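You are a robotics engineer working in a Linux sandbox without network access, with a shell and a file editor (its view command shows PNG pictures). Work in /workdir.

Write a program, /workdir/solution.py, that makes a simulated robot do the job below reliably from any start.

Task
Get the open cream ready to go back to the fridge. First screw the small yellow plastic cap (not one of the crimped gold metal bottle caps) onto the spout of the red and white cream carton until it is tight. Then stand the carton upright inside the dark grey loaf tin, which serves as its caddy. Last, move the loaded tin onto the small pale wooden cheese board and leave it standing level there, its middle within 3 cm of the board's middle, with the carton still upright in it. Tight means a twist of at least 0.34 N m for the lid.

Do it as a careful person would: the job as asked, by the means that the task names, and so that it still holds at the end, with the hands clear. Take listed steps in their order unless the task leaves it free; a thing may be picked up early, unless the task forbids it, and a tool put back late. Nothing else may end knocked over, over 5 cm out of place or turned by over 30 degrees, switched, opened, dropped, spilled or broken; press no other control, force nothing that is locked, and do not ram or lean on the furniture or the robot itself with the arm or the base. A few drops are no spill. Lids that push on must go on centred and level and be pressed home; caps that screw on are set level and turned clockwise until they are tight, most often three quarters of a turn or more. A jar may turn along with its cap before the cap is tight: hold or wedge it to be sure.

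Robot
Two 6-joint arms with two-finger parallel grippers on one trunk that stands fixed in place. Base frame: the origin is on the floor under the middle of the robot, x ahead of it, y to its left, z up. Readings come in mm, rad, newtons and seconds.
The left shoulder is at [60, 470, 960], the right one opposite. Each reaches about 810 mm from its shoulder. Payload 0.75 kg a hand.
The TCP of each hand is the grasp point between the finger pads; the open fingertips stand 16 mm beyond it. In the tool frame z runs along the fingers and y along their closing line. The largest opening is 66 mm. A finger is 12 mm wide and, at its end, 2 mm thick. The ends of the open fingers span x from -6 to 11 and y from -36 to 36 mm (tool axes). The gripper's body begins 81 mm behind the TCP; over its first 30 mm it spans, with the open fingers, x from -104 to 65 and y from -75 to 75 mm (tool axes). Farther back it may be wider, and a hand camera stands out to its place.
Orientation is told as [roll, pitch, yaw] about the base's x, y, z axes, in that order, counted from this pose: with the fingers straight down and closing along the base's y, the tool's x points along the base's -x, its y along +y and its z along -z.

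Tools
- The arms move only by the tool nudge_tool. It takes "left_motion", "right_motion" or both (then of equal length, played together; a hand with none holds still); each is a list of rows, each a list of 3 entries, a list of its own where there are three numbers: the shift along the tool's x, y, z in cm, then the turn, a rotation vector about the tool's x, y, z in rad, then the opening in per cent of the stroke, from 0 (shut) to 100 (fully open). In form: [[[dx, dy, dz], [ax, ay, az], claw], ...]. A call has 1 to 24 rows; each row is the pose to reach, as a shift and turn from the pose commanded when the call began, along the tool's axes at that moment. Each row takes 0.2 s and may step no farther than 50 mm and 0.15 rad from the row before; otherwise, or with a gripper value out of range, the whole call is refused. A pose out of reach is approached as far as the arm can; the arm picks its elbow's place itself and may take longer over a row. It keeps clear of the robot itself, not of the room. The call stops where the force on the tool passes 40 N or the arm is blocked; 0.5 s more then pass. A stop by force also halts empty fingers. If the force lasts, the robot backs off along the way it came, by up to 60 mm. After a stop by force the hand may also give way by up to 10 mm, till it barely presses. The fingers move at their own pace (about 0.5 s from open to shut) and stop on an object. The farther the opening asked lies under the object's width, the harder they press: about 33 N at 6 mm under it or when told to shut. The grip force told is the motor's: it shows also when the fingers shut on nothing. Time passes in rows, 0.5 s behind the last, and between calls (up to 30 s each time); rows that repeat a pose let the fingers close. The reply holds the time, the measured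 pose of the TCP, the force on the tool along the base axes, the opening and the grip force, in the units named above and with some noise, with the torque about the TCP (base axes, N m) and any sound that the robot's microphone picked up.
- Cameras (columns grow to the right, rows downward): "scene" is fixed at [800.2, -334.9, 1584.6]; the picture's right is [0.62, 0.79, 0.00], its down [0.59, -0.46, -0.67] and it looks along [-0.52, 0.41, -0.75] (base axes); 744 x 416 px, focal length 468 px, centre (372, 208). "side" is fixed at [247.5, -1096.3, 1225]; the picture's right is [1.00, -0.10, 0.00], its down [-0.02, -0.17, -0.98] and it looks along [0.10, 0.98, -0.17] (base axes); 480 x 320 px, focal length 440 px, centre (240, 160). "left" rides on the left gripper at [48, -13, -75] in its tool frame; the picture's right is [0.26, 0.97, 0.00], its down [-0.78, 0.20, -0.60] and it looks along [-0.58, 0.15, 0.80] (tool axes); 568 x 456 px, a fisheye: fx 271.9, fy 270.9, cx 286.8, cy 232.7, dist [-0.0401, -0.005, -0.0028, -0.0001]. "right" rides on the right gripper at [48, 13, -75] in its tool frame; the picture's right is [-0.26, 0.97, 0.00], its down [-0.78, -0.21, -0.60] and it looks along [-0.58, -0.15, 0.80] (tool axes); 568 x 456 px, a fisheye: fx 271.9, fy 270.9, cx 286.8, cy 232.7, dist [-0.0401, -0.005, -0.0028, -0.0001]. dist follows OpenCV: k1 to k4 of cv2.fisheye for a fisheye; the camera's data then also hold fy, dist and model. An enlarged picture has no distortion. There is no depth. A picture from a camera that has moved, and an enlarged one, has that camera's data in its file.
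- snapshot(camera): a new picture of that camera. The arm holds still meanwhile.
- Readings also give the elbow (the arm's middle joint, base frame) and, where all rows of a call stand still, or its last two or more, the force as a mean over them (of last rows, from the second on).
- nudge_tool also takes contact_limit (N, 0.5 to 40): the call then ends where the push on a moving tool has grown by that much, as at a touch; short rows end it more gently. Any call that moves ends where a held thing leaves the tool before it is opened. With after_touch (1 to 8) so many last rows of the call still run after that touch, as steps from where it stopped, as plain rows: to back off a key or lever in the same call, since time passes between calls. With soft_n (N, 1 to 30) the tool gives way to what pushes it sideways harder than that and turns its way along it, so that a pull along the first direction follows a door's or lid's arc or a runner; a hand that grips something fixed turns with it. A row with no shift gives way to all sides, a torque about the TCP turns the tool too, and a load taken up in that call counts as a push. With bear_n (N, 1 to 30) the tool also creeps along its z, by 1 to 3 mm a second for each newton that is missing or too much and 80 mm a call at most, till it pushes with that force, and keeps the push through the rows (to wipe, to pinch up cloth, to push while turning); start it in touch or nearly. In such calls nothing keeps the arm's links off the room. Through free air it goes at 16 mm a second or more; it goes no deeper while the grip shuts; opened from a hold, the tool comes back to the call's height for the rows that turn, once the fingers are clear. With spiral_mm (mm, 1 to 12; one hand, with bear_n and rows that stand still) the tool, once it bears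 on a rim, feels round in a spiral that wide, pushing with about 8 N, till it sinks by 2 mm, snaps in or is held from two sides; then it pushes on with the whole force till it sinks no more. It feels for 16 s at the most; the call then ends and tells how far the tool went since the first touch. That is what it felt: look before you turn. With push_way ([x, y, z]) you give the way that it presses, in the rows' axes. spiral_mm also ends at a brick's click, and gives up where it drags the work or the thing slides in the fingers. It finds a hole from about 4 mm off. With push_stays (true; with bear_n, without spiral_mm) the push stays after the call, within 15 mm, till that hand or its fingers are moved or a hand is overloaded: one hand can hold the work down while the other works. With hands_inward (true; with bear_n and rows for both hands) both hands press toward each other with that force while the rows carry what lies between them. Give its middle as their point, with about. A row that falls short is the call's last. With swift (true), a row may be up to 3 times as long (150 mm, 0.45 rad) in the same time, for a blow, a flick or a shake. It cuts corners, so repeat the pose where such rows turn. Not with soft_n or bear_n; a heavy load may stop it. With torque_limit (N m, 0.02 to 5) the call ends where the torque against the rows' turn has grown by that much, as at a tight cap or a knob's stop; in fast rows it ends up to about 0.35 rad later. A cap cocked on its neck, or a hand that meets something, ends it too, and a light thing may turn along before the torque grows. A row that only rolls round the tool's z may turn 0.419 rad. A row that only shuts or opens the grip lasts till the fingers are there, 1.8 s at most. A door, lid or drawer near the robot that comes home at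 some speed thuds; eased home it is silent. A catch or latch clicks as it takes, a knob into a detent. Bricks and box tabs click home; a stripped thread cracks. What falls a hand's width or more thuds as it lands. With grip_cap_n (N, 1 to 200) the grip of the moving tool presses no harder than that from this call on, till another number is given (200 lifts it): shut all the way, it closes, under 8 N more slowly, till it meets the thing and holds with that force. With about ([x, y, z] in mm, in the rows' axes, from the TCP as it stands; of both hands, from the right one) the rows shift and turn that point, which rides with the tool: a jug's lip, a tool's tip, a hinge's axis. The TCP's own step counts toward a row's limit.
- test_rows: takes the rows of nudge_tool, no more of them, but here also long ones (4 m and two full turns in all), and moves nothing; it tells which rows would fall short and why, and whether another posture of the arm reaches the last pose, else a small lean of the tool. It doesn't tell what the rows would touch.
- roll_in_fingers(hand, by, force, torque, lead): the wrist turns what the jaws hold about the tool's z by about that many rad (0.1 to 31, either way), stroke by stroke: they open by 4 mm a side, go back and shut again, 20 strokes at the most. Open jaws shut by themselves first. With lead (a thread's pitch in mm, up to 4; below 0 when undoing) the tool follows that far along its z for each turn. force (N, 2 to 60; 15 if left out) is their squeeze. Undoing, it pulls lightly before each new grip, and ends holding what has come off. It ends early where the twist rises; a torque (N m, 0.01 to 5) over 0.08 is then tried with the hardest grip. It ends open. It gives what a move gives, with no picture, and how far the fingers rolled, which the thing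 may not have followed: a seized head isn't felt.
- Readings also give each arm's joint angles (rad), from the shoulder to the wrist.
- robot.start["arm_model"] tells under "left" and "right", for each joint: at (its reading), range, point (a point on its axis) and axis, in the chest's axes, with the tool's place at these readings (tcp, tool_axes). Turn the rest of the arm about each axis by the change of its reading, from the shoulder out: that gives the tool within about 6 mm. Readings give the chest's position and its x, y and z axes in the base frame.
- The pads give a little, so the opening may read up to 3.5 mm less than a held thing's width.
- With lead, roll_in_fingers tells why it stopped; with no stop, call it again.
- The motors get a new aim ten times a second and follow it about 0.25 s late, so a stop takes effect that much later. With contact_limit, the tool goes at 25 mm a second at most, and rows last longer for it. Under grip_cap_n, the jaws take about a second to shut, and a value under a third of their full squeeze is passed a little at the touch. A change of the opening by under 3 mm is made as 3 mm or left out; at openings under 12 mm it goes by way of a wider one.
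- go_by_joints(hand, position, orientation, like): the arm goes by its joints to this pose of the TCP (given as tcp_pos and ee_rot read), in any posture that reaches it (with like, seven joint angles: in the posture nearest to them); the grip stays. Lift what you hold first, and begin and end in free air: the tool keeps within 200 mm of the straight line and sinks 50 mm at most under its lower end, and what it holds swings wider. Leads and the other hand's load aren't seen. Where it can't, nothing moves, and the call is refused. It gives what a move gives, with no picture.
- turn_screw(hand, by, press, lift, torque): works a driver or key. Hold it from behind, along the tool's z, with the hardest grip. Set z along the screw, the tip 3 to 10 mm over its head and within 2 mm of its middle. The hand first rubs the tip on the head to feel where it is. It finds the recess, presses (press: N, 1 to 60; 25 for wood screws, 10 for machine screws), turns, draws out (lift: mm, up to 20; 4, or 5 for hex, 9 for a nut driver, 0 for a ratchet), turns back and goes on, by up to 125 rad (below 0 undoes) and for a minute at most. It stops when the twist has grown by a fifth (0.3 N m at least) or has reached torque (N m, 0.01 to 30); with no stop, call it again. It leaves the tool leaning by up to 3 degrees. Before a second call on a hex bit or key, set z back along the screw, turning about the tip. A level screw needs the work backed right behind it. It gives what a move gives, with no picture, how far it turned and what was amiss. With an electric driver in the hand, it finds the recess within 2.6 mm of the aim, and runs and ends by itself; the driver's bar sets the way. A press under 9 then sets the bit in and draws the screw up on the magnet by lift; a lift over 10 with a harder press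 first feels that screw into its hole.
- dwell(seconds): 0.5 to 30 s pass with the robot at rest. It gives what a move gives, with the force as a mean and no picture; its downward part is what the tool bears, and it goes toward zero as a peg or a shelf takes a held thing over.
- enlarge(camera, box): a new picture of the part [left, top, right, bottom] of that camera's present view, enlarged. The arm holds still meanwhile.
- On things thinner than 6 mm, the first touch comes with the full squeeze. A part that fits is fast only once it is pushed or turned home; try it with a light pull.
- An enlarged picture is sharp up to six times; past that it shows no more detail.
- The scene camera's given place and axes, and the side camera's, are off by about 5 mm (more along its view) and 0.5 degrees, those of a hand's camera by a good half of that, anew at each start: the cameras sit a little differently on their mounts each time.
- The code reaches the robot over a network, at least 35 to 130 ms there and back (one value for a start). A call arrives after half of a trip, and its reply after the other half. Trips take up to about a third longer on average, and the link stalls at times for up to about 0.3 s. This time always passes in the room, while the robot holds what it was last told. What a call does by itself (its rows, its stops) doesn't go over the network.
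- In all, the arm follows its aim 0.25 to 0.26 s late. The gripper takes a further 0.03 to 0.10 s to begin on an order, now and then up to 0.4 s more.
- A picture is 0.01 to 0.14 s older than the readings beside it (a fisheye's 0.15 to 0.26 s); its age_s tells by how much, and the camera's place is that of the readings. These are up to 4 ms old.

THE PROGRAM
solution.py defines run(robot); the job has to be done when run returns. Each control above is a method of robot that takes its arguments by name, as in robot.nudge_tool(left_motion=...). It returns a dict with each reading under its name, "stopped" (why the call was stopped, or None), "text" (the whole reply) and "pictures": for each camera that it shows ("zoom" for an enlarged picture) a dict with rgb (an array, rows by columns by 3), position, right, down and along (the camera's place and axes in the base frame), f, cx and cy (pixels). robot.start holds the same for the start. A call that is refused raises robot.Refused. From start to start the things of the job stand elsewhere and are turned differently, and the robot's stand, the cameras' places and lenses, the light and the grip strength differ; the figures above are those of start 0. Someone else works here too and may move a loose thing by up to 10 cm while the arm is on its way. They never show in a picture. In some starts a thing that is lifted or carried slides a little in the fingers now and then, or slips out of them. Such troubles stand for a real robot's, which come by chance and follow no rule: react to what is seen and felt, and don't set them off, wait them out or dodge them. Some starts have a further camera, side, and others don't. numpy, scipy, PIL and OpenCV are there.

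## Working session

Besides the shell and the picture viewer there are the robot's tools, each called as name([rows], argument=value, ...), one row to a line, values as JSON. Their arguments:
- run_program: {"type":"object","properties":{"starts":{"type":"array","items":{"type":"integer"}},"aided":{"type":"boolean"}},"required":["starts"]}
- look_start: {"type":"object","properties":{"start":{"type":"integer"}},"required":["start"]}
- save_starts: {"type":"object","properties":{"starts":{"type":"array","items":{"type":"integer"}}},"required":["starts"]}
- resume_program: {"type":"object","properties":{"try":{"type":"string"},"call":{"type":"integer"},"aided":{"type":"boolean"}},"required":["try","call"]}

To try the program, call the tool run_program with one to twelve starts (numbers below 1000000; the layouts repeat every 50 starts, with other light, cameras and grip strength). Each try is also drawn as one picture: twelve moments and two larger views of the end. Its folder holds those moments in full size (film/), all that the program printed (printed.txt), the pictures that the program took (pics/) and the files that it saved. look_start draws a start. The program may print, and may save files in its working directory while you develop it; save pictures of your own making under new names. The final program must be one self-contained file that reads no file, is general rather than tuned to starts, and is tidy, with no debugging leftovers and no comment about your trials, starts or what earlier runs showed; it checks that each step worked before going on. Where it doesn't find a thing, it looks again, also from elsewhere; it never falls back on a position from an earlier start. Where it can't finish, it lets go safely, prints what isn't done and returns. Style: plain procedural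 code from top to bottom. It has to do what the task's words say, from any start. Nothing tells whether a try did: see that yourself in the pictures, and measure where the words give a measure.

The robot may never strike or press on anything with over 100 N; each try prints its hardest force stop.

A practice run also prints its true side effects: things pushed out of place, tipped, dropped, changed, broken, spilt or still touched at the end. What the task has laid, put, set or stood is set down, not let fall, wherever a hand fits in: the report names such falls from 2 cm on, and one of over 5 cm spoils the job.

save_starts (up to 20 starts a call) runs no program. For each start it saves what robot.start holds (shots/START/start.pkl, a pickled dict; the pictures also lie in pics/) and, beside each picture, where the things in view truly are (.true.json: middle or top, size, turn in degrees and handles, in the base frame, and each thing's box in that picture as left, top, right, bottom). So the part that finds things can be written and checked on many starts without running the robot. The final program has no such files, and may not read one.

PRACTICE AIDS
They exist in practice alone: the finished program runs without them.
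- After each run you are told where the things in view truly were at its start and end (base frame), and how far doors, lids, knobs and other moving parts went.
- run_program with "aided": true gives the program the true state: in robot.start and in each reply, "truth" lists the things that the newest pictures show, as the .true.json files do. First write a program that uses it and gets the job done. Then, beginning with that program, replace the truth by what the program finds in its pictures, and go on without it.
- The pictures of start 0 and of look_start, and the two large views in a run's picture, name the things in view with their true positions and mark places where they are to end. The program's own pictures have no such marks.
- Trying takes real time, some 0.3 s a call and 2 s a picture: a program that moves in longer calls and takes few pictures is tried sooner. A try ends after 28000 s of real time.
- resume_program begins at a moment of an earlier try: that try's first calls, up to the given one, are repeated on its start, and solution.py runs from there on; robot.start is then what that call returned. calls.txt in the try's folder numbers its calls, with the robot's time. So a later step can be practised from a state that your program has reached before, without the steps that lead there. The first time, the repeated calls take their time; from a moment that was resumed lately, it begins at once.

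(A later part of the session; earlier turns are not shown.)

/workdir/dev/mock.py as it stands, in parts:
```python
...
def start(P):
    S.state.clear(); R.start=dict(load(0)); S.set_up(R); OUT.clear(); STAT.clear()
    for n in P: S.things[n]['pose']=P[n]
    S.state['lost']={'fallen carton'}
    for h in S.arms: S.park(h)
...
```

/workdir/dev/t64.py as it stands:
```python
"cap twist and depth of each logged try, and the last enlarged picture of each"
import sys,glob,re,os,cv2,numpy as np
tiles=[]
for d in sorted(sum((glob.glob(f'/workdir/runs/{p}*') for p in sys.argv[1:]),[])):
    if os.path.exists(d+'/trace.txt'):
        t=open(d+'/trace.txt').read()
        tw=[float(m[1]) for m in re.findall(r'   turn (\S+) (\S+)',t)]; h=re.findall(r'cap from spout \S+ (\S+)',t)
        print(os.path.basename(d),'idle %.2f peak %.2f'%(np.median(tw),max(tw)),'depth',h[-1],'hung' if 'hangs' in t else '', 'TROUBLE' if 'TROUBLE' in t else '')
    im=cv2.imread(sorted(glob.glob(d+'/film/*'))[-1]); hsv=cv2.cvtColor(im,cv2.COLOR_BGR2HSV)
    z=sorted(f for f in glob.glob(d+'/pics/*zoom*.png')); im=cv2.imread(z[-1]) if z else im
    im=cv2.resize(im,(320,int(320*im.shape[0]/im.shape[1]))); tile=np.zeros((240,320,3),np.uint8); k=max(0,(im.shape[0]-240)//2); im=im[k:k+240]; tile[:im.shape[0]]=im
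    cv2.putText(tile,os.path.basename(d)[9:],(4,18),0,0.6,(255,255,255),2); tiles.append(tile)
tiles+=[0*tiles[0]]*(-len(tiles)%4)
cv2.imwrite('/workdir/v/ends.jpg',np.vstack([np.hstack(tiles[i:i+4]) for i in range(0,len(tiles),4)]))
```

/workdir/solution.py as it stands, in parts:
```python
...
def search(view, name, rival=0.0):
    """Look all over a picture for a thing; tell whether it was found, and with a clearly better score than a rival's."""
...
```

run_program(starts=[44,45,46,47,48,49,656503,891658,260052,485885,389632,534647])

```text
start 44: the program ran to its end; ended at 210 s after 120 calls; force stops 0; side effects: none; picture: runs/056_start44/film.png
truly, at the start (base frame, mm): light cream carton middle [355.0, 219.0, 926.0], turned 29.0 degrees; loaf tin top [367.0, -151.0, 864.0], turned 90.0 degrees; loaf tin middle [367.0, -151.0, 895.0], turned 90.0 degrees; cheese board middle [525.0, -46.0, 872.0], turned 90.0 degrees; lid middle [420.0, 214.0, 865.0], turned 90.0 degrees; butter dish middle [650.0, 74.0, 872.0], turned 90.0 degrees
truly, at the end (base frame, mm): light cream carton middle [520.0, 9.0, 955.0], turned 2.0 degrees; loaf tin top [528.0, -45.0, 889.0], turned 92.0 degrees; loaf tin middle [528.0, -45.0, 920.0], turned 92.0 degrees; cheese board middle [525.0, -46.0, 872.0], turned 90.0 degrees
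the cap bears a twist of 0.43 N m
done

start 45: the program ran to its end; ended at 195 s after 120 calls; force stops 0; side effects: none; picture: runs/056_start45/film.png
truly, at the start (base frame, mm): light cream carton middle [551.0, 238.0, 926.0], turned 40.0 degrees; loaf tin top [396.0, -46.0, 864.0], turned 90.0 degrees; loaf tin middle [396.0, -46.0, 895.0], turned 90.0 degrees; cheese board middle [575.0, 35.0, 872.0], turned 90.0 degrees; lid middle [470.0, 295.0, 865.0], turned 90.0 degrees
truly, at the end (base frame, mm): light cream carton middle [562.0, -18.0, 955.0], turned -31.0 degrees; loaf tin top [576.0, 32.0, 889.0], turned 87.0 degrees; loaf tin middle [576.0, 32.0, 920.0], turned 87.0 degrees; cheese board middle [575.0, 35.0, 872.0], turned 90.0 degrees
the cap bears a twist of 0.45 N m
done

start 46: the program ran to its end; ended at 220 s after 138 calls; force stops 0; side effects: none; picture: runs/056_start46/film.png
truly, at the start (base frame, mm): light cream carton middle [517.0, 142.0, 926.0], turned 143.0 degrees; loaf tin top [350.0, -179.0, 864.0], turned 90.0 degrees; loaf tin middle [350.0, -179.0, 895.0], turned 90.0 degrees; cheese board middle [525.0, -27.0, 872.0], turned 90.0 degrees; kitchen scale tare button middle [615.0, 756.0, 879.0], slid to -0.0 (shut 0.0, open 2.0); kitchen scale middle [670.0, 670.0, 869.0], turned -180.0 degrees; lid middle [420.0, 233.0, 865.0], turned 90.0 degrees
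truly, at the end (base frame, mm): light cream carton middle [511.0, 32.0, 955.0], turned 85.0 degrees; loaf tin top [524.0, -25.0, 889.0], turned 92.0 degrees; loaf tin middle [524.0, -25.0, 920.0], turned 92.0 degrees; cheese board middle [525.0, -27.0, 872.0], turned 90.0 degrees; lid middle [511.0, 32.0, 1020.0], turned -60.0 degrees
truly, parts that move: kitchen scale tare button slides from 0 (shut) to 2 (open) mm: -0 at the start, -0 to -0 on the way, -0 at the end
the cap bears a twist of 0.44 N m
done

start 47: the program ran to its end; ended at 204 s after 119 calls; force stops 0; side effects: none; picture: runs/056_start47/film.png
truly, at the start (base frame, mm): light cream carton middle [371.0, 141.0, 926.0], turned 177.0 degrees; loaf tin top [401.0, -72.0, 864.0], turned 90.0 degrees; loaf tin middle [401.0, -72.0, 895.0], turned 90.0 degrees; cheese board middle [575.0, -61.0, 872.0], turned 90.0 degrees; lid middle [470.0, 199.0, 865.0], turned 90.0 degrees
truly, at the end (base frame, mm): light cream carton middle [568.0, -1.0, 955.0], turned -180.0 degrees; loaf tin top [577.0, -57.0, 889.0], turned 91.0 degrees; loaf tin middle [577.0, -57.0, 920.0], turned 91.0 degrees; cheese board middle [575.0, -61.0, 872.0], turned 90.0 degrees
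the cap bears a twist of 0.43 N m
done

start 48: the program ran to its end; ended at 240 s after 136 calls; force stops 0; side effects: none; picture: runs/056_start48/film.png
truly, at the start (base frame, mm): light cream carton middle [541.0, 247.0, 926.0], turned 146.0 degrees; loaf tin top [379.0, 0.0, 864.0], turned 90.0 degrees; loaf tin middle [379.0, 0.0, 895.0], turned 90.0 degrees; cheese board middle [525.0, -10.0, 872.0], turned 90.0 degrees; lid middle [420.0, 250.0, 865.0], turned 90.0 degrees; butter dish middle [650.0, 110.0, 872.0], turned 90.0 degrees; endive leaf middle [670.0, -28.0, 865.0], turned 148.0 degrees
truly, at the end (base frame, mm): light cream carton middle [520.0, 43.0, 955.0], turned 91.0 degrees; loaf tin top [529.0, -11.0, 889.0], turned 91.0 degrees; loaf tin middle [529.0, -11.0, 920.0], turned 91.0 degrees; cheese board middle [525.0, -10.0, 872.0], turned 90.0 degrees; lid middle [520.0, 43.0, 1020.0], turned 164.0 degrees
the cap bears a twist of 0.52 N m
done

start 49: the program ran to its end; ended at 279 s after 165 calls; force stops 0; side effects: none; picture: runs/056_start49/film.png
truly, at the start (base frame, mm): light cream carton middle [520.0, 312.0, 926.0], turned 52.0 degrees; loaf tin top [349.0, 30.0, 864.0], turned 90.0 degrees; loaf tin middle [349.0, 30.0, 895.0], turned 90.0 degrees; cheese board middle [525.0, 31.0, 872.0], turned 90.0 degrees; lid middle [420.0, 291.0, 865.0], turned 90.0 degrees; crown cap middle [615.0, -564.0, 863.0], turned 90.0 degrees; walnut middle [635.0, -395.0, 875.0], turned 90.0 degrees
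truly, at the end (base frame, mm): light cream carton middle [514.0, 91.0, 955.0], turned -13.0 degrees; loaf tin top [526.0, 35.0, 889.0], turned 94.0 degrees; loaf tin middle [526.0, 35.0, 920.0], turned 94.0 degrees; cheese board middle [525.0, 31.0, 872.0], turned 90.0 degrees; lid middle [514.0, 91.0, 1020.0], turned -81.0 degrees
the cap bears a twist of 0.45 N m
done

start 656503: the program ran to its end; ended at 197 s after 120 calls; force stops 0; side effects: none; picture: runs/056_start656503/film.png
truly, at the start (base frame, mm): light cream carton middle [502.0, 252.0, 926.0], turned 45.0 degrees; loaf tin top [374.0, -36.0, 864.0], turned 90.0 degrees; loaf tin middle [374.0, -36.0, 895.0], turned 90.0 degrees; cheese board middle [525.0, 7.0, 872.0], turned 90.0 degrees; lid middle [420.0, 267.0, 865.0], turned 90.0 degrees
truly, at the end (base frame, mm): light cream carton middle [515.0, -50.0, 955.0], turned -3.0 degrees; loaf tin top [524.0, 4.0, 889.0], turned 87.0 degrees; loaf tin middle [524.0, 4.0, 920.0], turned 87.0 degrees; cheese board middle [525.0, 7.0, 872.0], turned 90.0 degrees; lid middle [515.0, -50.0, 1020.0], turned -179.0 degrees
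the cap bears a twist of 0.44 N m
done

start 891658: the program ran to its end; ended at 231 s after 142 calls; force stops 0; side effects: none; picture: runs/056_start891658/film.png
truly, at the start (base frame, mm): light cream carton middle [520.0, 33.0, 926.0], turned 177.0 degrees; loaf tin top [398.0, -92.0, 864.0], turned 90.0 degrees; loaf tin middle [398.0, -92.0, 895.0], turned 90.0 degrees; cheese board middle [552.0, -140.0, 872.0], turned 90.0 degrees; lid middle [447.0, 120.0, 865.0], turned 90.0 degrees
truly, at the end (base frame, mm): light cream carton middle [539.0, -81.0, 955.0], turned -178.0 degrees; loaf tin top [552.0, -139.0, 889.0], turned 91.0 degrees; loaf tin middle [552.0, -139.0, 920.0], turned 91.0 degrees; cheese board middle [552.0, -140.0, 872.0], turned 90.0 degrees; lid middle [539.0, -81.0, 1020.0], turned -49.0 degrees
the cap bears a twist of 0.47 N m
done

start 260052: the program ran to its end; ended at 193 s after 119 calls; force stops 0; side effects: none; picture: runs/056_start260052/film.png
truly, at the start (base frame, mm): light cream carton middle [411.0, 125.0, 926.0], turned 130.0 degrees; loaf tin top [373.0, -174.0, 864.0], turned 90.0 degrees; loaf tin middle [373.0, -174.0, 895.0], turned 90.0 degrees; cheese board middle [525.0, -53.0, 872.0], turned 90.0 degrees; lid middle [420.0, 207.0, 865.0], turned 90.0 degrees; butter dish middle [650.0, 67.0, 872.0], turned 90.0 degrees
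truly, at the end (base frame, mm): light cream carton middle [519.0, 4.0, 955.0], turned 91.0 degrees; loaf tin top [527.0, -52.0, 889.0], turned 90.0 degrees; loaf tin middle [527.0, -52.0, 920.0], turned 90.0 degrees; cheese board middle [525.0, -53.0, 872.0], turned 90.0 degrees
the cap bears a twist of 0.45 N m
done

start 485885: the program ran to its end; ended at 275 s after 154 calls; force stops 0; side effects: none; picture: runs/056_start485885/film.png
truly, at the start (base frame, mm): light cream carton middle [519.0, 288.0, 926.0], turned -77.0 degrees; loaf tin top [362.0, 34.0, 864.0], turned 90.0 degrees; loaf tin middle [362.0, 34.0, 895.0], turned 90.0 degrees; cheese board middle [525.0, 11.0, 872.0], turned 90.0 degrees; lid middle [420.0, 271.0, 865.0], turned 90.0 degrees; butter dish middle [650.0, 131.0, 872.0], turned 90.0 degrees; endive leaf middle [665.0, -129.0, 865.0], turned -166.0 degrees
truly, at the end (base frame, mm): light cream carton middle [530.0, 39.0, 955.0], turned -104.0 degrees; loaf tin top [530.0, -1.0, 889.0], turned 91.0 degrees; loaf tin middle [530.0, -1.0, 920.0], turned 91.0 degrees; cheese board middle [525.0, 11.0, 872.0], turned 90.0 degrees; lid middle [530.0, 39.0, 1020.0], turned -74.0 degrees
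the cap bears a twist of 0.43 N m
done

start 389632: the program ran to its end; ended at 293 s after 162 calls; force stops 0; side effects: none; picture: runs/056_start389632/film.png
truly, at the start (base frame, mm): light cream carton middle [446.0, 242.0, 926.0], turned 68.0 degrees; loaf tin top [407.0, 56.0, 864.0], turned 90.0 degrees; loaf tin middle [407.0, 56.0, 895.0], turned 90.0 degrees; cheese board middle [575.0, 46.0, 872.0], turned 90.0 degrees; lid middle [470.0, 306.0, 865.0], turned 90.0 degrees
truly, at the end (base frame, mm): light cream carton middle [563.0, 0.0, 955.0], turned -48.0 degrees; loaf tin top [573.0, 47.0, 889.0], turned 87.0 degrees; loaf tin middle [573.0, 47.0, 920.0], turned 87.0 degrees; cheese board middle [575.0, 46.0, 872.0], turned 90.0 degrees
the cap bears a twist of 0.44 N m
done

start 534647: the program ran to its end; ended at 198 s after 118 calls; force stops 0; side effects: none; picture: runs/056_start534647/film.png
truly, at the start (base frame, mm): light cream carton middle [371.0, 141.0, 926.0], turned 177.0 degrees; loaf tin top [401.0, -72.0, 864.0], turned 90.0 degrees; loaf tin middle [401.0, -72.0, 895.0], turned 90.0 degrees; cheese board middle [575.0, -61.0, 872.0], turned 90.0 degrees; lid middle [470.0, 199.0, 865.0], turned 90.0 degrees
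truly, at the end (base frame, mm): light cream carton middle [561.0, -5.0, 955.0], turned -165.0 degrees; loaf tin top [576.0, -60.0, 889.0], turned 91.0 degrees; loaf tin middle [576.0, -60.0, 920.0], turned 91.0 degrees; cheese board middle [575.0, -61.0, 872.0], turned 90.0 degrees
the cap bears a twist of 0.46 N m
done
```

```bash
cd /workdir && md5sum solution.py dev_old/final_2.py && wc -l solution.py && ls runs | tail -20 && python3 dev/t64.py 056; ls -la v/ends.jpg
```

```text
0376a3037a5412ba92a389a67f7ffd7b  solution.py
0376a3037a5412ba92a389a67f7ffd7b  dev_old/final_2.py
1980 solution.py
055_start506
055_start508
055_start509
055_start510
055_start511
055_start519
055_start537
055_start539
056_start260052
056_start389632
056_start44
056_start45
056_start46
056_start47
056_start48
056_start485885
056_start49
056_start534647
056_start656503
056_start891658
-rw-r--r-- 1 agent agent 309523 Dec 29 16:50 v/ends.jpg
```

View /workdir/v/ends.jpg

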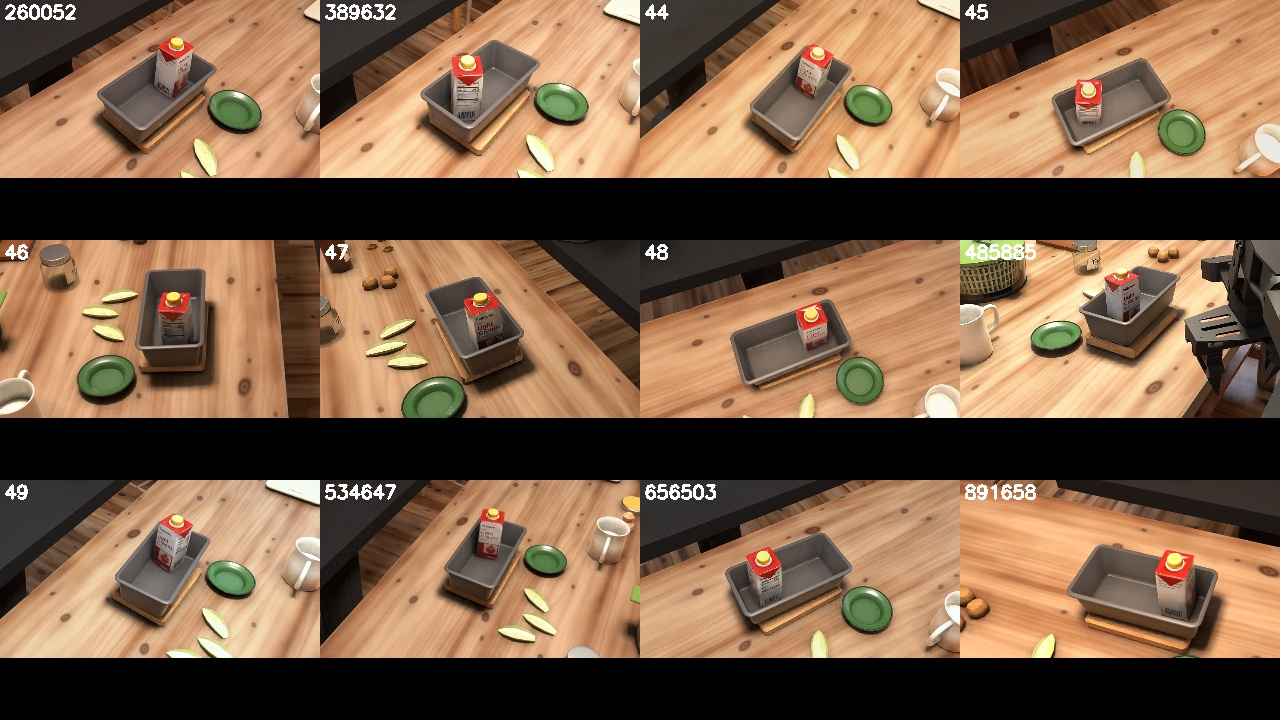

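```bash
cd /workdir && ls runs/056_start485885 && cat runs/056_start485885/printed.txt && cat dev/t64.py
```

```text
calls.txt
film
film.png
pics
printed.txt
solution.py
the cap bears a twist of 0.43 N m
done
"cap twist and depth of each logged try, and the last enlarged picture of each"
import sys,glob,re,os,cv2,numpy as np
tiles=[]
for d in sorted(sum((glob.glob(f'/workdir/runs/{p}*') for p in sys.argv[1:]),[])):
    if os.path.exists(d+'/trace.txt'):
        t=open(d+'/trace.txt').read()
        tw=[float(m[1]) for m in re.findall(r'   turn (\S+) (\S+)',t)]; h=re.findall(r'cap from spout \S+ (\S+)',t)
        print(os.path.basename(d),'idle %.2f peak %.2f'%(np.median(tw),max(tw)),'depth',h[-1],'hung' if 'hangs' in t else '', 'TROUBLE' if 'TROUBLE' in t else '')
    im=cv2.imread(sorted(glob.glob(d+'/film/*'))[-1]); hsv=cv2.cvtColor(im,cv2.COLOR_BGR2HSV)
    z=sorted(f for f in glob.glob(d+'/pics/*zoom*.png')); im=cv2.imread(z[-1]) if z else im
    im=cv2.resize(im,(320,int(320*im.shape[0]/im.shape[1]))); tile=np.zeros((240,320,3),np.uint8); k=max(0,(im.shape[0]-240)//2); im=im[k:k+240]; tile[:im.shape[0]]=im
    cv2.putText(tile,os.path.basename(d)[9:],(4,18),0,0.6,(255,255,255),2); tiles.append(tile)
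tiles+=[0*tiles[0]]*(-len(tiles)%4)
cv2.imwrite('/workdir/v/ends.jpg',np.vstack([np.hstack(tiles[i:i+4]) for i in range(0,len(tiles),4)]))
```

View /workdir/runs/056_start485885/film.png

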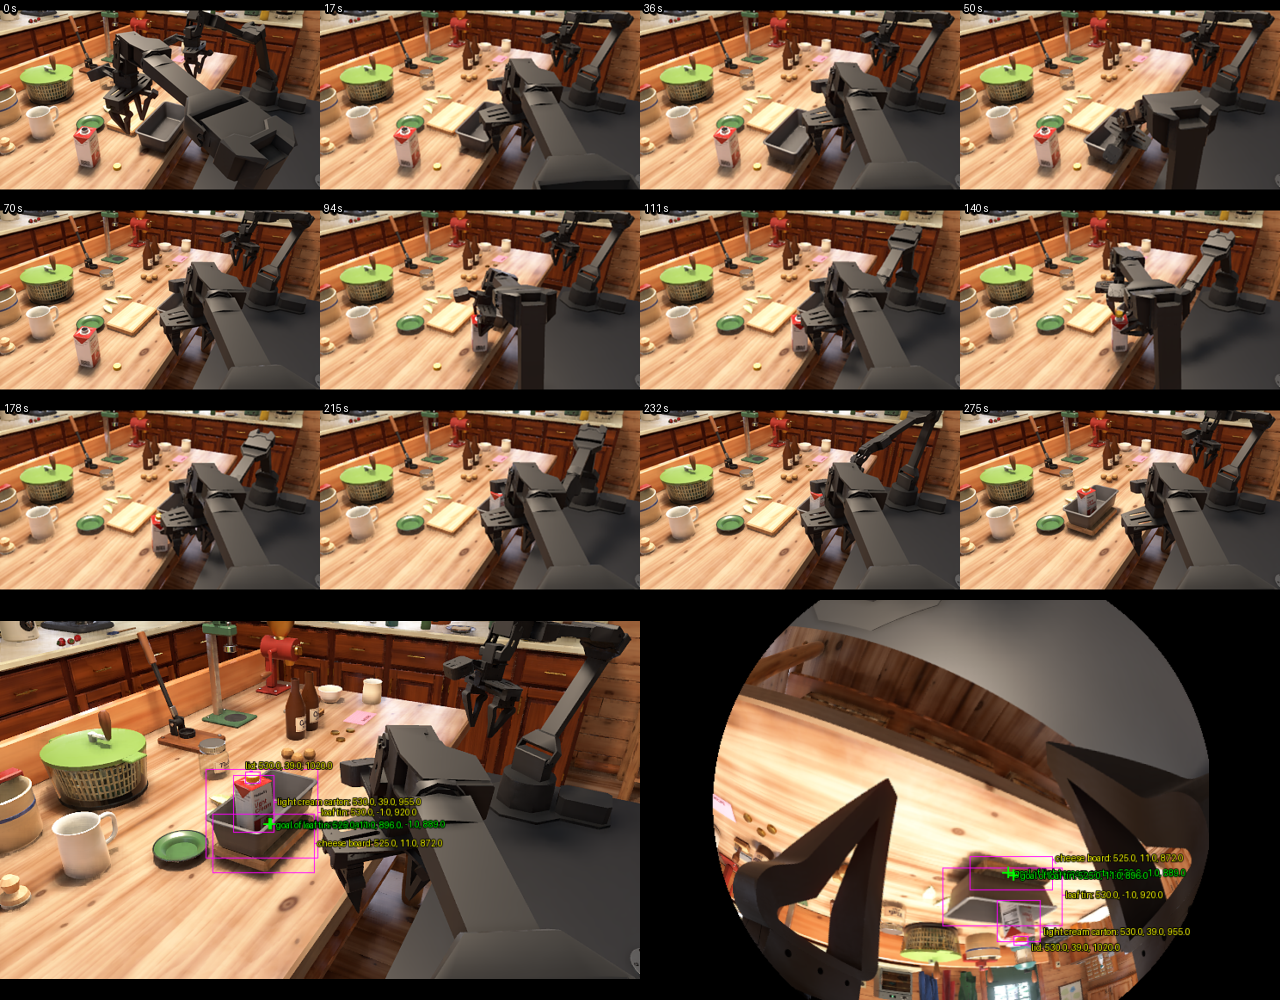

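```bash
cd /workdir && for d in runs/056_*; do echo "$d: $(tr '\n' '|' < $d/printed.txt) calls=$(wc -l < $d/calls.txt) $(cmp -s $d/solution.py solution.py && echo same)"; done; cut -c1-170 runs/056_start485885/calls.txt | tail -90
```

```text
runs/056_start260052: the cap bears a twist of 0.45 N m|done| calls=119 same
runs/056_start389632: the cap bears a twist of 0.44 N m|done| calls=162 same
runs/056_start44: the cap bears a twist of 0.43 N m|done| calls=120 same
runs/056_start45: the cap bears a twist of 0.45 N m|done| calls=120 same
runs/056_start46: the cap bears a twist of 0.44 N m|done| calls=138 same
runs/056_start47: the cap bears a twist of 0.43 N m|done| calls=119 same
runs/056_start48: the cap bears a twist of 0.52 N m|done| calls=136 same
runs/056_start485885: the cap bears a twist of 0.43 N m|done| calls=154 same
runs/056_start49: the cap bears a twist of 0.45 N m|done| calls=165 same
runs/056_start534647: the cap bears a twist of 0.46 N m|done| calls=118 same
runs/056_start656503: the cap bears a twist of 0.44 N m|done| calls=120 same
runs/056_start891658: the cap bears a twist of 0.47 N m|done| calls=142 same
65 132.6 s nudge_tool
66 132.6 s snapshot
67 136.3 s nudge_tool
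68 138.2 s nudge_tool
69 140.2 s nudge_tool
70 140.3 s snapshot
71 142.1 s nudge_tool
72 142.2 s snapshot
73 145.7 s nudge_tool
74 146.6 s nudge_tool
75 146.7 s snapshot
76 148.4 s nudge_tool
77 150.5 s nudge_tool
78 150.6 s snapshot
79 152.0 s nudge_tool
80 153.4 s nudge_tool
81 154.8 s nudge_tool
82 156.1 s nudge_tool
83 157.5 s nudge_tool
84 158.9 s nudge_tool
85 160.2 s nudge_tool
86 161.6 s nudge_tool
87 163.0 s nudge_tool
88 164.3 s nudge_tool
89 165.7 s nudge_tool
90 167.1 s nudge_tool
91 168.4 s nudge_tool
92 169.6 s nudge_tool
93 169.8 s snapshot
94 171.5 s nudge_tool
95 173.5 s nudge_tool
96 177.6 s nudge_tool
97 179.2 s nudge_tool
98 179.3 s snapshot
99 182.2 s nudge_tool
100 182.3 s snapshot
101 185.6 s nudge_tool
102 185.6 s snapshot
103 190.7 s nudge_tool
104 190.8 s snapshot
105 190.9 s snapshot
106 192.1 s snapshot
107 193.2 s enlarge
108 194.3 s snapshot
109 197.8 s nudge_tool
110 198.0 s snapshot
111 201.2 s nudge_tool
112 201.3 s snapshot
113 202.4 s enlarge
114 205.7 s nudge_tool
115 208.6 s nudge_tool
116 211.2 s nudge_tool
117 212.2 s nudge_tool
118 214.5 s nudge_tool
119 214.6 s snapshot
120 221.6 s nudge_tool
121 227.0 s nudge_tool
122 229.3 s nudge_tool
123 229.3 s snapshot
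124 230.5 s snapshot
125 232.4 s nudge_tool
126 232.4 s snapshot
127 233.6 s snapshot
128 236.7 s nudge_tool
129 237.7 s nudge_tool
130 239.3 s nudge_tool
131 239.3 s enlarge
132 242.8 s nudge_tool
133 242.8 s enlarge
134 246.3 s nudge_tool
135 246.4 s enlarge
136 249.9 s nudge_tool
137 250.0 s enlarge
138 253.6 s nudge_tool
139 253.6 s enlarge
140 255.5 s nudge_tool
141 255.5 s enlarge
142 257.4 s nudge_tool
143 257.4 s enlarge
144 259.3 s nudge_tool
145 259.3 s enlarge
146 261.1 s nudge_tool
147 263.3 s nudge_tool
148 264.3 s nudge_tool
149 266.6 s nudge_tool
150 267.4 s nudge_tool
151 269.4 s nudge_tool
152 274.4 s nudge_tool
153 274.4 s enlarge
154 274.5 s snapshot
```

```bash
cd /workdir && python3 - <<'E'
import random,glob,re
used={int(re.search(r'start(\d+)',d).group(1)) for d in glob.glob('runs/*_start*')}
r=random.SystemRandom()
out=[]
while len(out)<12:
    n=r.randrange(1000,1000000)
    if n not in used and n%50 not in [o%50 for o in out]: out.append(n)
print(out,[o%50 for o in out])
E
grep -nE "open\(|pickle|truth|imread|imwrite|np\.load|np\.save" solution.py | head
```

```text
[229284, 32254, 140206, 597600, 212905, 324048, 155762, 233690, 545470, 944094, 257921, 3057] [34, 4, 6, 0, 5, 48, 12, 40, 20, 44, 21, 7]
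```

run_program(starts=[229284,32254,140206,597600,212905,324048,155762,233690,545470,944094,257921,3057])

```text
start 229284: the program ran to its end; ended at 235 s after 139 calls; force stops 0; side effects: none; picture: runs/057_start229284/film.png
truly, at the start (base frame, mm): light cream carton middle [490.0, 140.0, 926.0], turned 108.0 degrees; loaf tin top [376.0, -127.0, 864.0], turned 90.0 degrees; loaf tin middle [376.0, -127.0, 895.0], turned 90.0 degrees; cheese board middle [525.0, -60.0, 872.0], turned 90.0 degrees; kitchen scale tare button middle [615.0, 706.0, 879.0], slid to -0.0 (shut 0.0, open 2.0); lid middle [420.0, 200.0, 865.0], turned 90.0 degrees; kitchen scale middle [670.0, 620.0, 869.0], turned 180.0 degrees
truly, at the end (base frame, mm): light cream carton middle [544.0, -2.0, 955.0], turned 94.0 degrees; loaf tin top [530.0, -59.0, 889.0], turned 94.0 degrees; loaf tin middle [530.0, -59.0, 920.0], turned 94.0 degrees; cheese board middle [525.0, -60.0, 872.0], turned 90.0 degrees
truly, parts that move: kitchen scale tare button slides from 0 (shut) to 2 (open) mm: -0 at the start, -0 to -0 on the way, -0 at the end
the cap bears a twist of 0.44 N m
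done

start 32254: the program ran to its end; ended at 227 s after 136 calls; force stops 0; side effects: none; picture: runs/057_start32254/film.png
truly, at the start (base frame, mm): light cream carton middle [538.0, 126.0, 926.0], turned 1.0 degrees; loaf tin top [355.0, -58.0, 864.0], turned 90.0 degrees; loaf tin middle [355.0, -58.0, 895.0], turned 90.0 degrees; cheese board middle [525.0, -114.0, 872.0], turned 90.0 degrees; lid middle [420.0, 146.0, 865.0], turned 90.0 degrees; butter dish middle [650.0, 6.0, 872.0], turned 90.0 degrees
truly, at the end (base frame, mm): light cream carton middle [518.0, -59.0, 955.0], turned 0.0 degrees; loaf tin top [527.0, -115.0, 889.0], turned 90.0 degrees; loaf tin middle [527.0, -115.0, 920.0], turned 90.0 degrees; cheese board middle [525.0, -114.0, 872.0], turned 90.0 degrees; lid middle [518.0, -59.0, 1020.0], turned -44.0 degrees
the cap bears a twist of 0.44 N m
done

start 140206: the program ran to its end; ended at 247 s after 139 calls; force stops 0; side effects: none; picture: runs/057_start140206/film.png
truly, at the start (base frame, mm): light cream carton middle [421.0, 172.0, 926.0], turned 167.0 degrees; loaf tin top [432.0, -30.0, 864.0], turned 90.0 degrees; loaf tin middle [432.0, -30.0, 895.0], turned 90.0 degrees; cheese board middle [575.0, -26.0, 872.0], turned 90.0 degrees; lid middle [470.0, 234.0, 865.0], turned 90.0 degrees
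truly, at the end (base frame, mm): light cream carton middle [564.0, 39.0, 955.0], turned 80.0 degrees; loaf tin top [580.0, -25.0, 889.0], turned 93.0 degrees; loaf tin middle [580.0, -25.0, 920.0], turned 93.0 degrees; cheese board middle [575.0, -26.0, 872.0], turned 90.0 degrees
the cap bears a twist of 0.45 N m
done

start 597600: the program ran to its end; ended at 198 s after 119 calls; force stops 0; side effects: none; picture: runs/057_start597600/film.png
truly, at the start (base frame, mm): light cream carton middle [491.0, 131.0, 926.0], turned 67.0 degrees; loaf tin top [359.0, -64.0, 864.0], turned 90.0 degrees; loaf tin middle [359.0, -64.0, 895.0], turned 90.0 degrees; cheese board middle [525.0, -41.0, 872.0], turned 90.0 degrees; lid middle [420.0, 219.0, 865.0], turned 90.0 degrees; butter dish middle [650.0, 79.0, 872.0], turned 90.0 degrees
truly, at the end (base frame, mm): light cream carton middle [518.0, 15.0, 955.0], turned 0.0 degrees; loaf tin top [526.0, -39.0, 889.0], turned 91.0 degrees; loaf tin middle [526.0, -39.0, 920.0], turned 91.0 degrees; cheese board middle [525.0, -41.0, 872.0], turned 90.0 degrees; lid middle [518.0, 15.0, 1020.0], turned 3.0 degrees
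the cap bears a twist of 0.44 N m
done

start 212905: the program ran to its end; ended at 221 s after 131 calls; force stops 0; side effects: none; picture: runs/057_start212905/film.png
truly, at the start (base frame, mm): light cream carton middle [354.0, 127.0, 926.0], turned 84.0 degrees; loaf tin top [403.0, -257.0, 864.0], turned 90.0 degrees; loaf tin middle [403.0, -257.0, 895.0], turned 90.0 degrees; cheese board middle [554.0, -90.0, 872.0], turned 90.0 degrees; lid middle [449.0, 170.0, 865.0], turned 90.0 degrees
truly, at the end (base frame, mm): light cream carton middle [547.0, -34.0, 955.0], turned 93.0 degrees; loaf tin top [557.0, -90.0, 889.0], turned 92.0 degrees; loaf tin middle [557.0, -90.0, 920.0], turned 92.0 degrees; cheese board middle [554.0, -90.0, 872.0], turned 90.0 degrees
the cap bears a twist of 0.47 N m
done

start 324048: the program ran to its end; ended at 209 s after 122 calls; force stops 0; side effects: none; picture: runs/057_start324048/film.png
truly, at the start (base frame, mm): light cream carton middle [541.0, 247.0, 926.0], turned 146.0 degrees; loaf tin top [379.0, 0.0, 864.0], turned 90.0 degrees; loaf tin middle [379.0, 0.0, 895.0], turned 90.0 degrees; cheese board middle [525.0, -10.0, 872.0], turned 90.0 degrees; lid middle [420.0, 250.0, 865.0], turned 90.0 degrees; butter dish middle [650.0, 110.0, 872.0], turned 90.0 degrees; endive leaf middle [670.0, -28.0, 865.0], turned 148.0 degrees
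truly, at the end (base frame, mm): light cream carton middle [515.0, 48.0, 955.0], turned 92.0 degrees; loaf tin top [526.0, -10.0, 889.0], turned 91.0 degrees; loaf tin middle [526.0, -10.0, 920.0], turned 91.0 degrees; cheese board middle [525.0, -10.0, 872.0], turned 90.0 degrees; lid middle [515.0, 48.0, 1020.0], turned -113.0 degrees
the cap bears a twist of 0.47 N m
done

start 155762: the program ran to its end; ended at 197 s after 122 calls; force stops 0; side effects: none; picture: runs/057_start155762/film.png
truly, at the start (base frame, mm): light cream carton middle [393.0, 64.0, 926.0], turned -143.0 degrees; loaf tin top [347.0, -123.0, 864.0], turned 90.0 degrees; loaf tin middle [347.0, -123.0, 895.0], turned 90.0 degrees; cheese board middle [525.0, -10.0, 872.0], turned 90.0 degrees; lid middle [420.0, 250.0, 865.0], turned 90.0 degrees; butter dish middle [650.0, 110.0, 872.0], turned 90.0 degrees
truly, at the end (base frame, mm): light cream carton middle [513.0, 49.0, 955.0], turned 174.0 degrees; loaf tin top [526.0, -8.0, 889.0], turned 91.0 degrees; loaf tin middle [526.0, -8.0, 920.0], turned 91.0 degrees; cheese board middle [525.0, -10.0, 872.0], turned 90.0 degrees; lid middle [513.0, 49.0, 1020.0], turned -63.0 degrees
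the cap bears a twist of 0.44 N m
done

start 233690: the program ran to its end; ended at 223 s after 134 calls; force stops 0; side effects: none; picture: runs/057_start233690/film.png
truly, at the start (base frame, mm): light cream carton middle [547.0, 202.0, 926.0], turned 103.0 degrees; loaf tin top [375.0, -34.0, 864.0], turned 90.0 degrees; loaf tin middle [375.0, -34.0, 895.0], turned 90.0 degrees; cheese board middle [525.0, -75.0, 872.0], turned 90.0 degrees; lid middle [420.0, 185.0, 865.0], turned 90.0 degrees; kitchen scale tare button middle [615.0, 706.0, 879.0], slid to -0.0 (shut 0.0, open 2.0); butter dish middle [650.0, 45.0, 872.0], turned 90.0 degrees; endive leaf middle [670.0, -93.0, 865.0], turned 148.0 degrees
truly, at the end (base frame, mm): light cream carton middle [515.0, -16.0, 955.0], turned 2.0 degrees; loaf tin top [525.0, -74.0, 889.0], turned 92.0 degrees; loaf tin middle [525.0, -74.0, 920.0], turned 92.0 degrees; cheese board middle [525.0, -75.0, 872.0], turned 90.0 degrees; lid middle [515.0, -16.0, 1020.0], turned -29.0 degrees
truly, parts that move: kitchen scale tare button slides from 0 (shut) to 2 (open) mm: -0 at the start, -0 to -0 on the way, -0 at the end; wind-up lantern switch turns from -25 (shut) to 25 (open) degrees: -25 at the start, -25 to -25 on the way, -25 at the end
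the cap bears a twist of 0.43 N m
done

start 545470: the program ran to its end; ended at 204 s after 122 calls; force stops 0; side effects: none; picture: runs/057_start545470/film.png
truly, at the start (base frame, mm): light cream carton middle [404.0, 63.0, 926.0], turned 103.0 degrees; loaf tin top [351.0, -130.0, 864.0], turned 90.0 degrees; loaf tin middle [351.0, -130.0, 895.0], turned 90.0 degrees; cheese board middle [496.0, -90.0, 872.0], turned 90.0 degrees; lid middle [391.0, 170.0, 865.0], turned 90.0 degrees; endive leaf middle [641.0, -108.0, 865.0], turned 148.0 degrees; endive leaf middle [636.0, -230.0, 865.0], turned -166.0 degrees; butter dish middle [621.0, 30.0, 872.0], turned 90.0 degrees; endive leaf middle [671.0, -175.0, 865.0], turned 170.0 degrees
truly, at the end (base frame, mm): light cream carton middle [493.0, -32.0, 955.0], turned 90.0 degrees; loaf tin top [497.0, -91.0, 889.0], turned 90.0 degrees; loaf tin middle [497.0, -91.0, 920.0], turned 90.0 degrees; cheese board middle [496.0, -90.0, 872.0], turned 90.0 degrees; lid middle [493.0, -32.0, 1020.0], turned -102.0 degrees
the cap bears a twist of 0.48 N m
done

start 944094: the program ran to its end; ended at 208 s after 122 calls; force stops 0; side effects: none; picture: runs/057_start944094/film.png
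truly, at the start (base frame, mm): light cream carton middle [355.0, 219.0, 926.0], turned 29.0 degrees; loaf tin top [367.0, -151.0, 864.0], turned 90.0 degrees; loaf tin middle [367.0, -151.0, 895.0], turned 90.0 degrees; cheese board middle [525.0, -46.0, 872.0], turned 90.0 degrees; lid middle [420.0, 214.0, 865.0], turned 90.0 degrees; butter dish middle [650.0, 74.0, 872.0], turned 90.0 degrees
truly, at the end (base frame, mm): light cream carton middle [513.0, 11.0, 955.0], turned 3.0 degrees; loaf tin top [525.0, -45.0, 889.0], turned 92.0 degrees; loaf tin middle [525.0, -45.0, 920.0], turned 92.0 degrees; cheese board middle [525.0, -46.0, 872.0], turned 90.0 degrees; lid middle [513.0, 11.0, 1020.0], turned -4.0 degrees
the cap bears a twist of 0.47 N m
done

start 257921: the program ran to its end; ended at 211 s after 130 calls; force stops 0; side effects: none; picture: runs/057_start257921/film.png
truly, at the start (base frame, mm): light cream carton middle [419.0, 106.0, 926.0], turned -69.0 degrees; loaf tin top [359.0, -142.0, 864.0], turned 90.0 degrees; loaf tin middle [359.0, -142.0, 895.0], turned 90.0 degrees; cheese board middle [525.0, -62.0, 872.0], turned 90.0 degrees; lid middle [420.0, 198.0, 865.0], turned 90.0 degrees; butter dish middle [650.0, 58.0, 872.0], turned 90.0 degrees
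truly, at the end (base frame, mm): light cream carton middle [516.0, -11.0, 955.0], turned -89.0 degrees; loaf tin top [527.0, -65.0, 889.0], turned 91.0 degrees; loaf tin middle [527.0, -65.0, 920.0], turned 91.0 degrees; cheese board middle [525.0, -62.0, 872.0], turned 90.0 degrees; lid middle [516.0, -11.0, 1020.0], turned 1.0 degrees
the cap bears a twist of 0.48 N m
done

start 3057: the program ran to its end; ended at 196 s after 120 calls; force stops 0; side effects: none; picture: runs/057_start3057/film.png
truly, at the start (base frame, mm): light cream carton middle [335.0, 162.0, 926.0], turned -165.0 degrees; loaf tin top [364.0, -156.0, 864.0], turned 90.0 degrees; loaf tin middle [364.0, -156.0, 895.0], turned 90.0 degrees; cheese board middle [525.0, -108.0, 872.0], turned 90.0 degrees; lid middle [420.0, 152.0, 865.0], turned 90.0 degrees; butter dish middle [650.0, 12.0, 872.0], turned 90.0 degrees
truly, at the end (base frame, mm): light cream carton middle [517.0, -47.0, 955.0], turned -179.0 degrees; loaf tin top [527.0, -106.0, 889.0], turned 91.0 degrees; loaf tin middle [527.0, -106.0, 920.0], turned 91.0 degrees; cheese board middle [525.0, -108.0, 872.0], turned 90.0 degrees; lid middle [517.0, -47.0, 1020.0], turned -152.0 degrees
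the cap bears a twist of 0.46 N m
done
```

```bash
cd /workdir && python3 dev/t64.py 057 && md5sum solution.py && for d in runs/057_*; do cmp -s $d/solution.py solution.py && echo -n "same "; done
```

```text
0376a3037a5412ba92a389a67f7ffd7b  solution.py
same same same same same same same same same same same same 
```

View /workdir/v/ends.jpg

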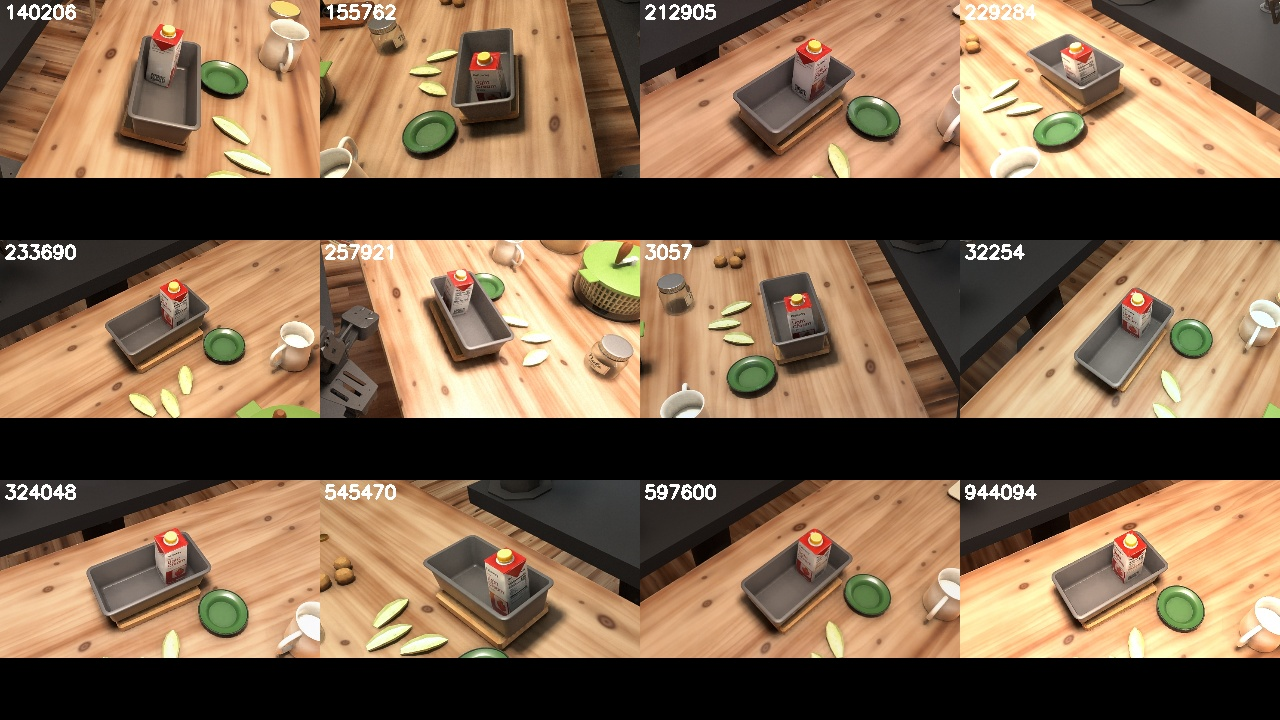

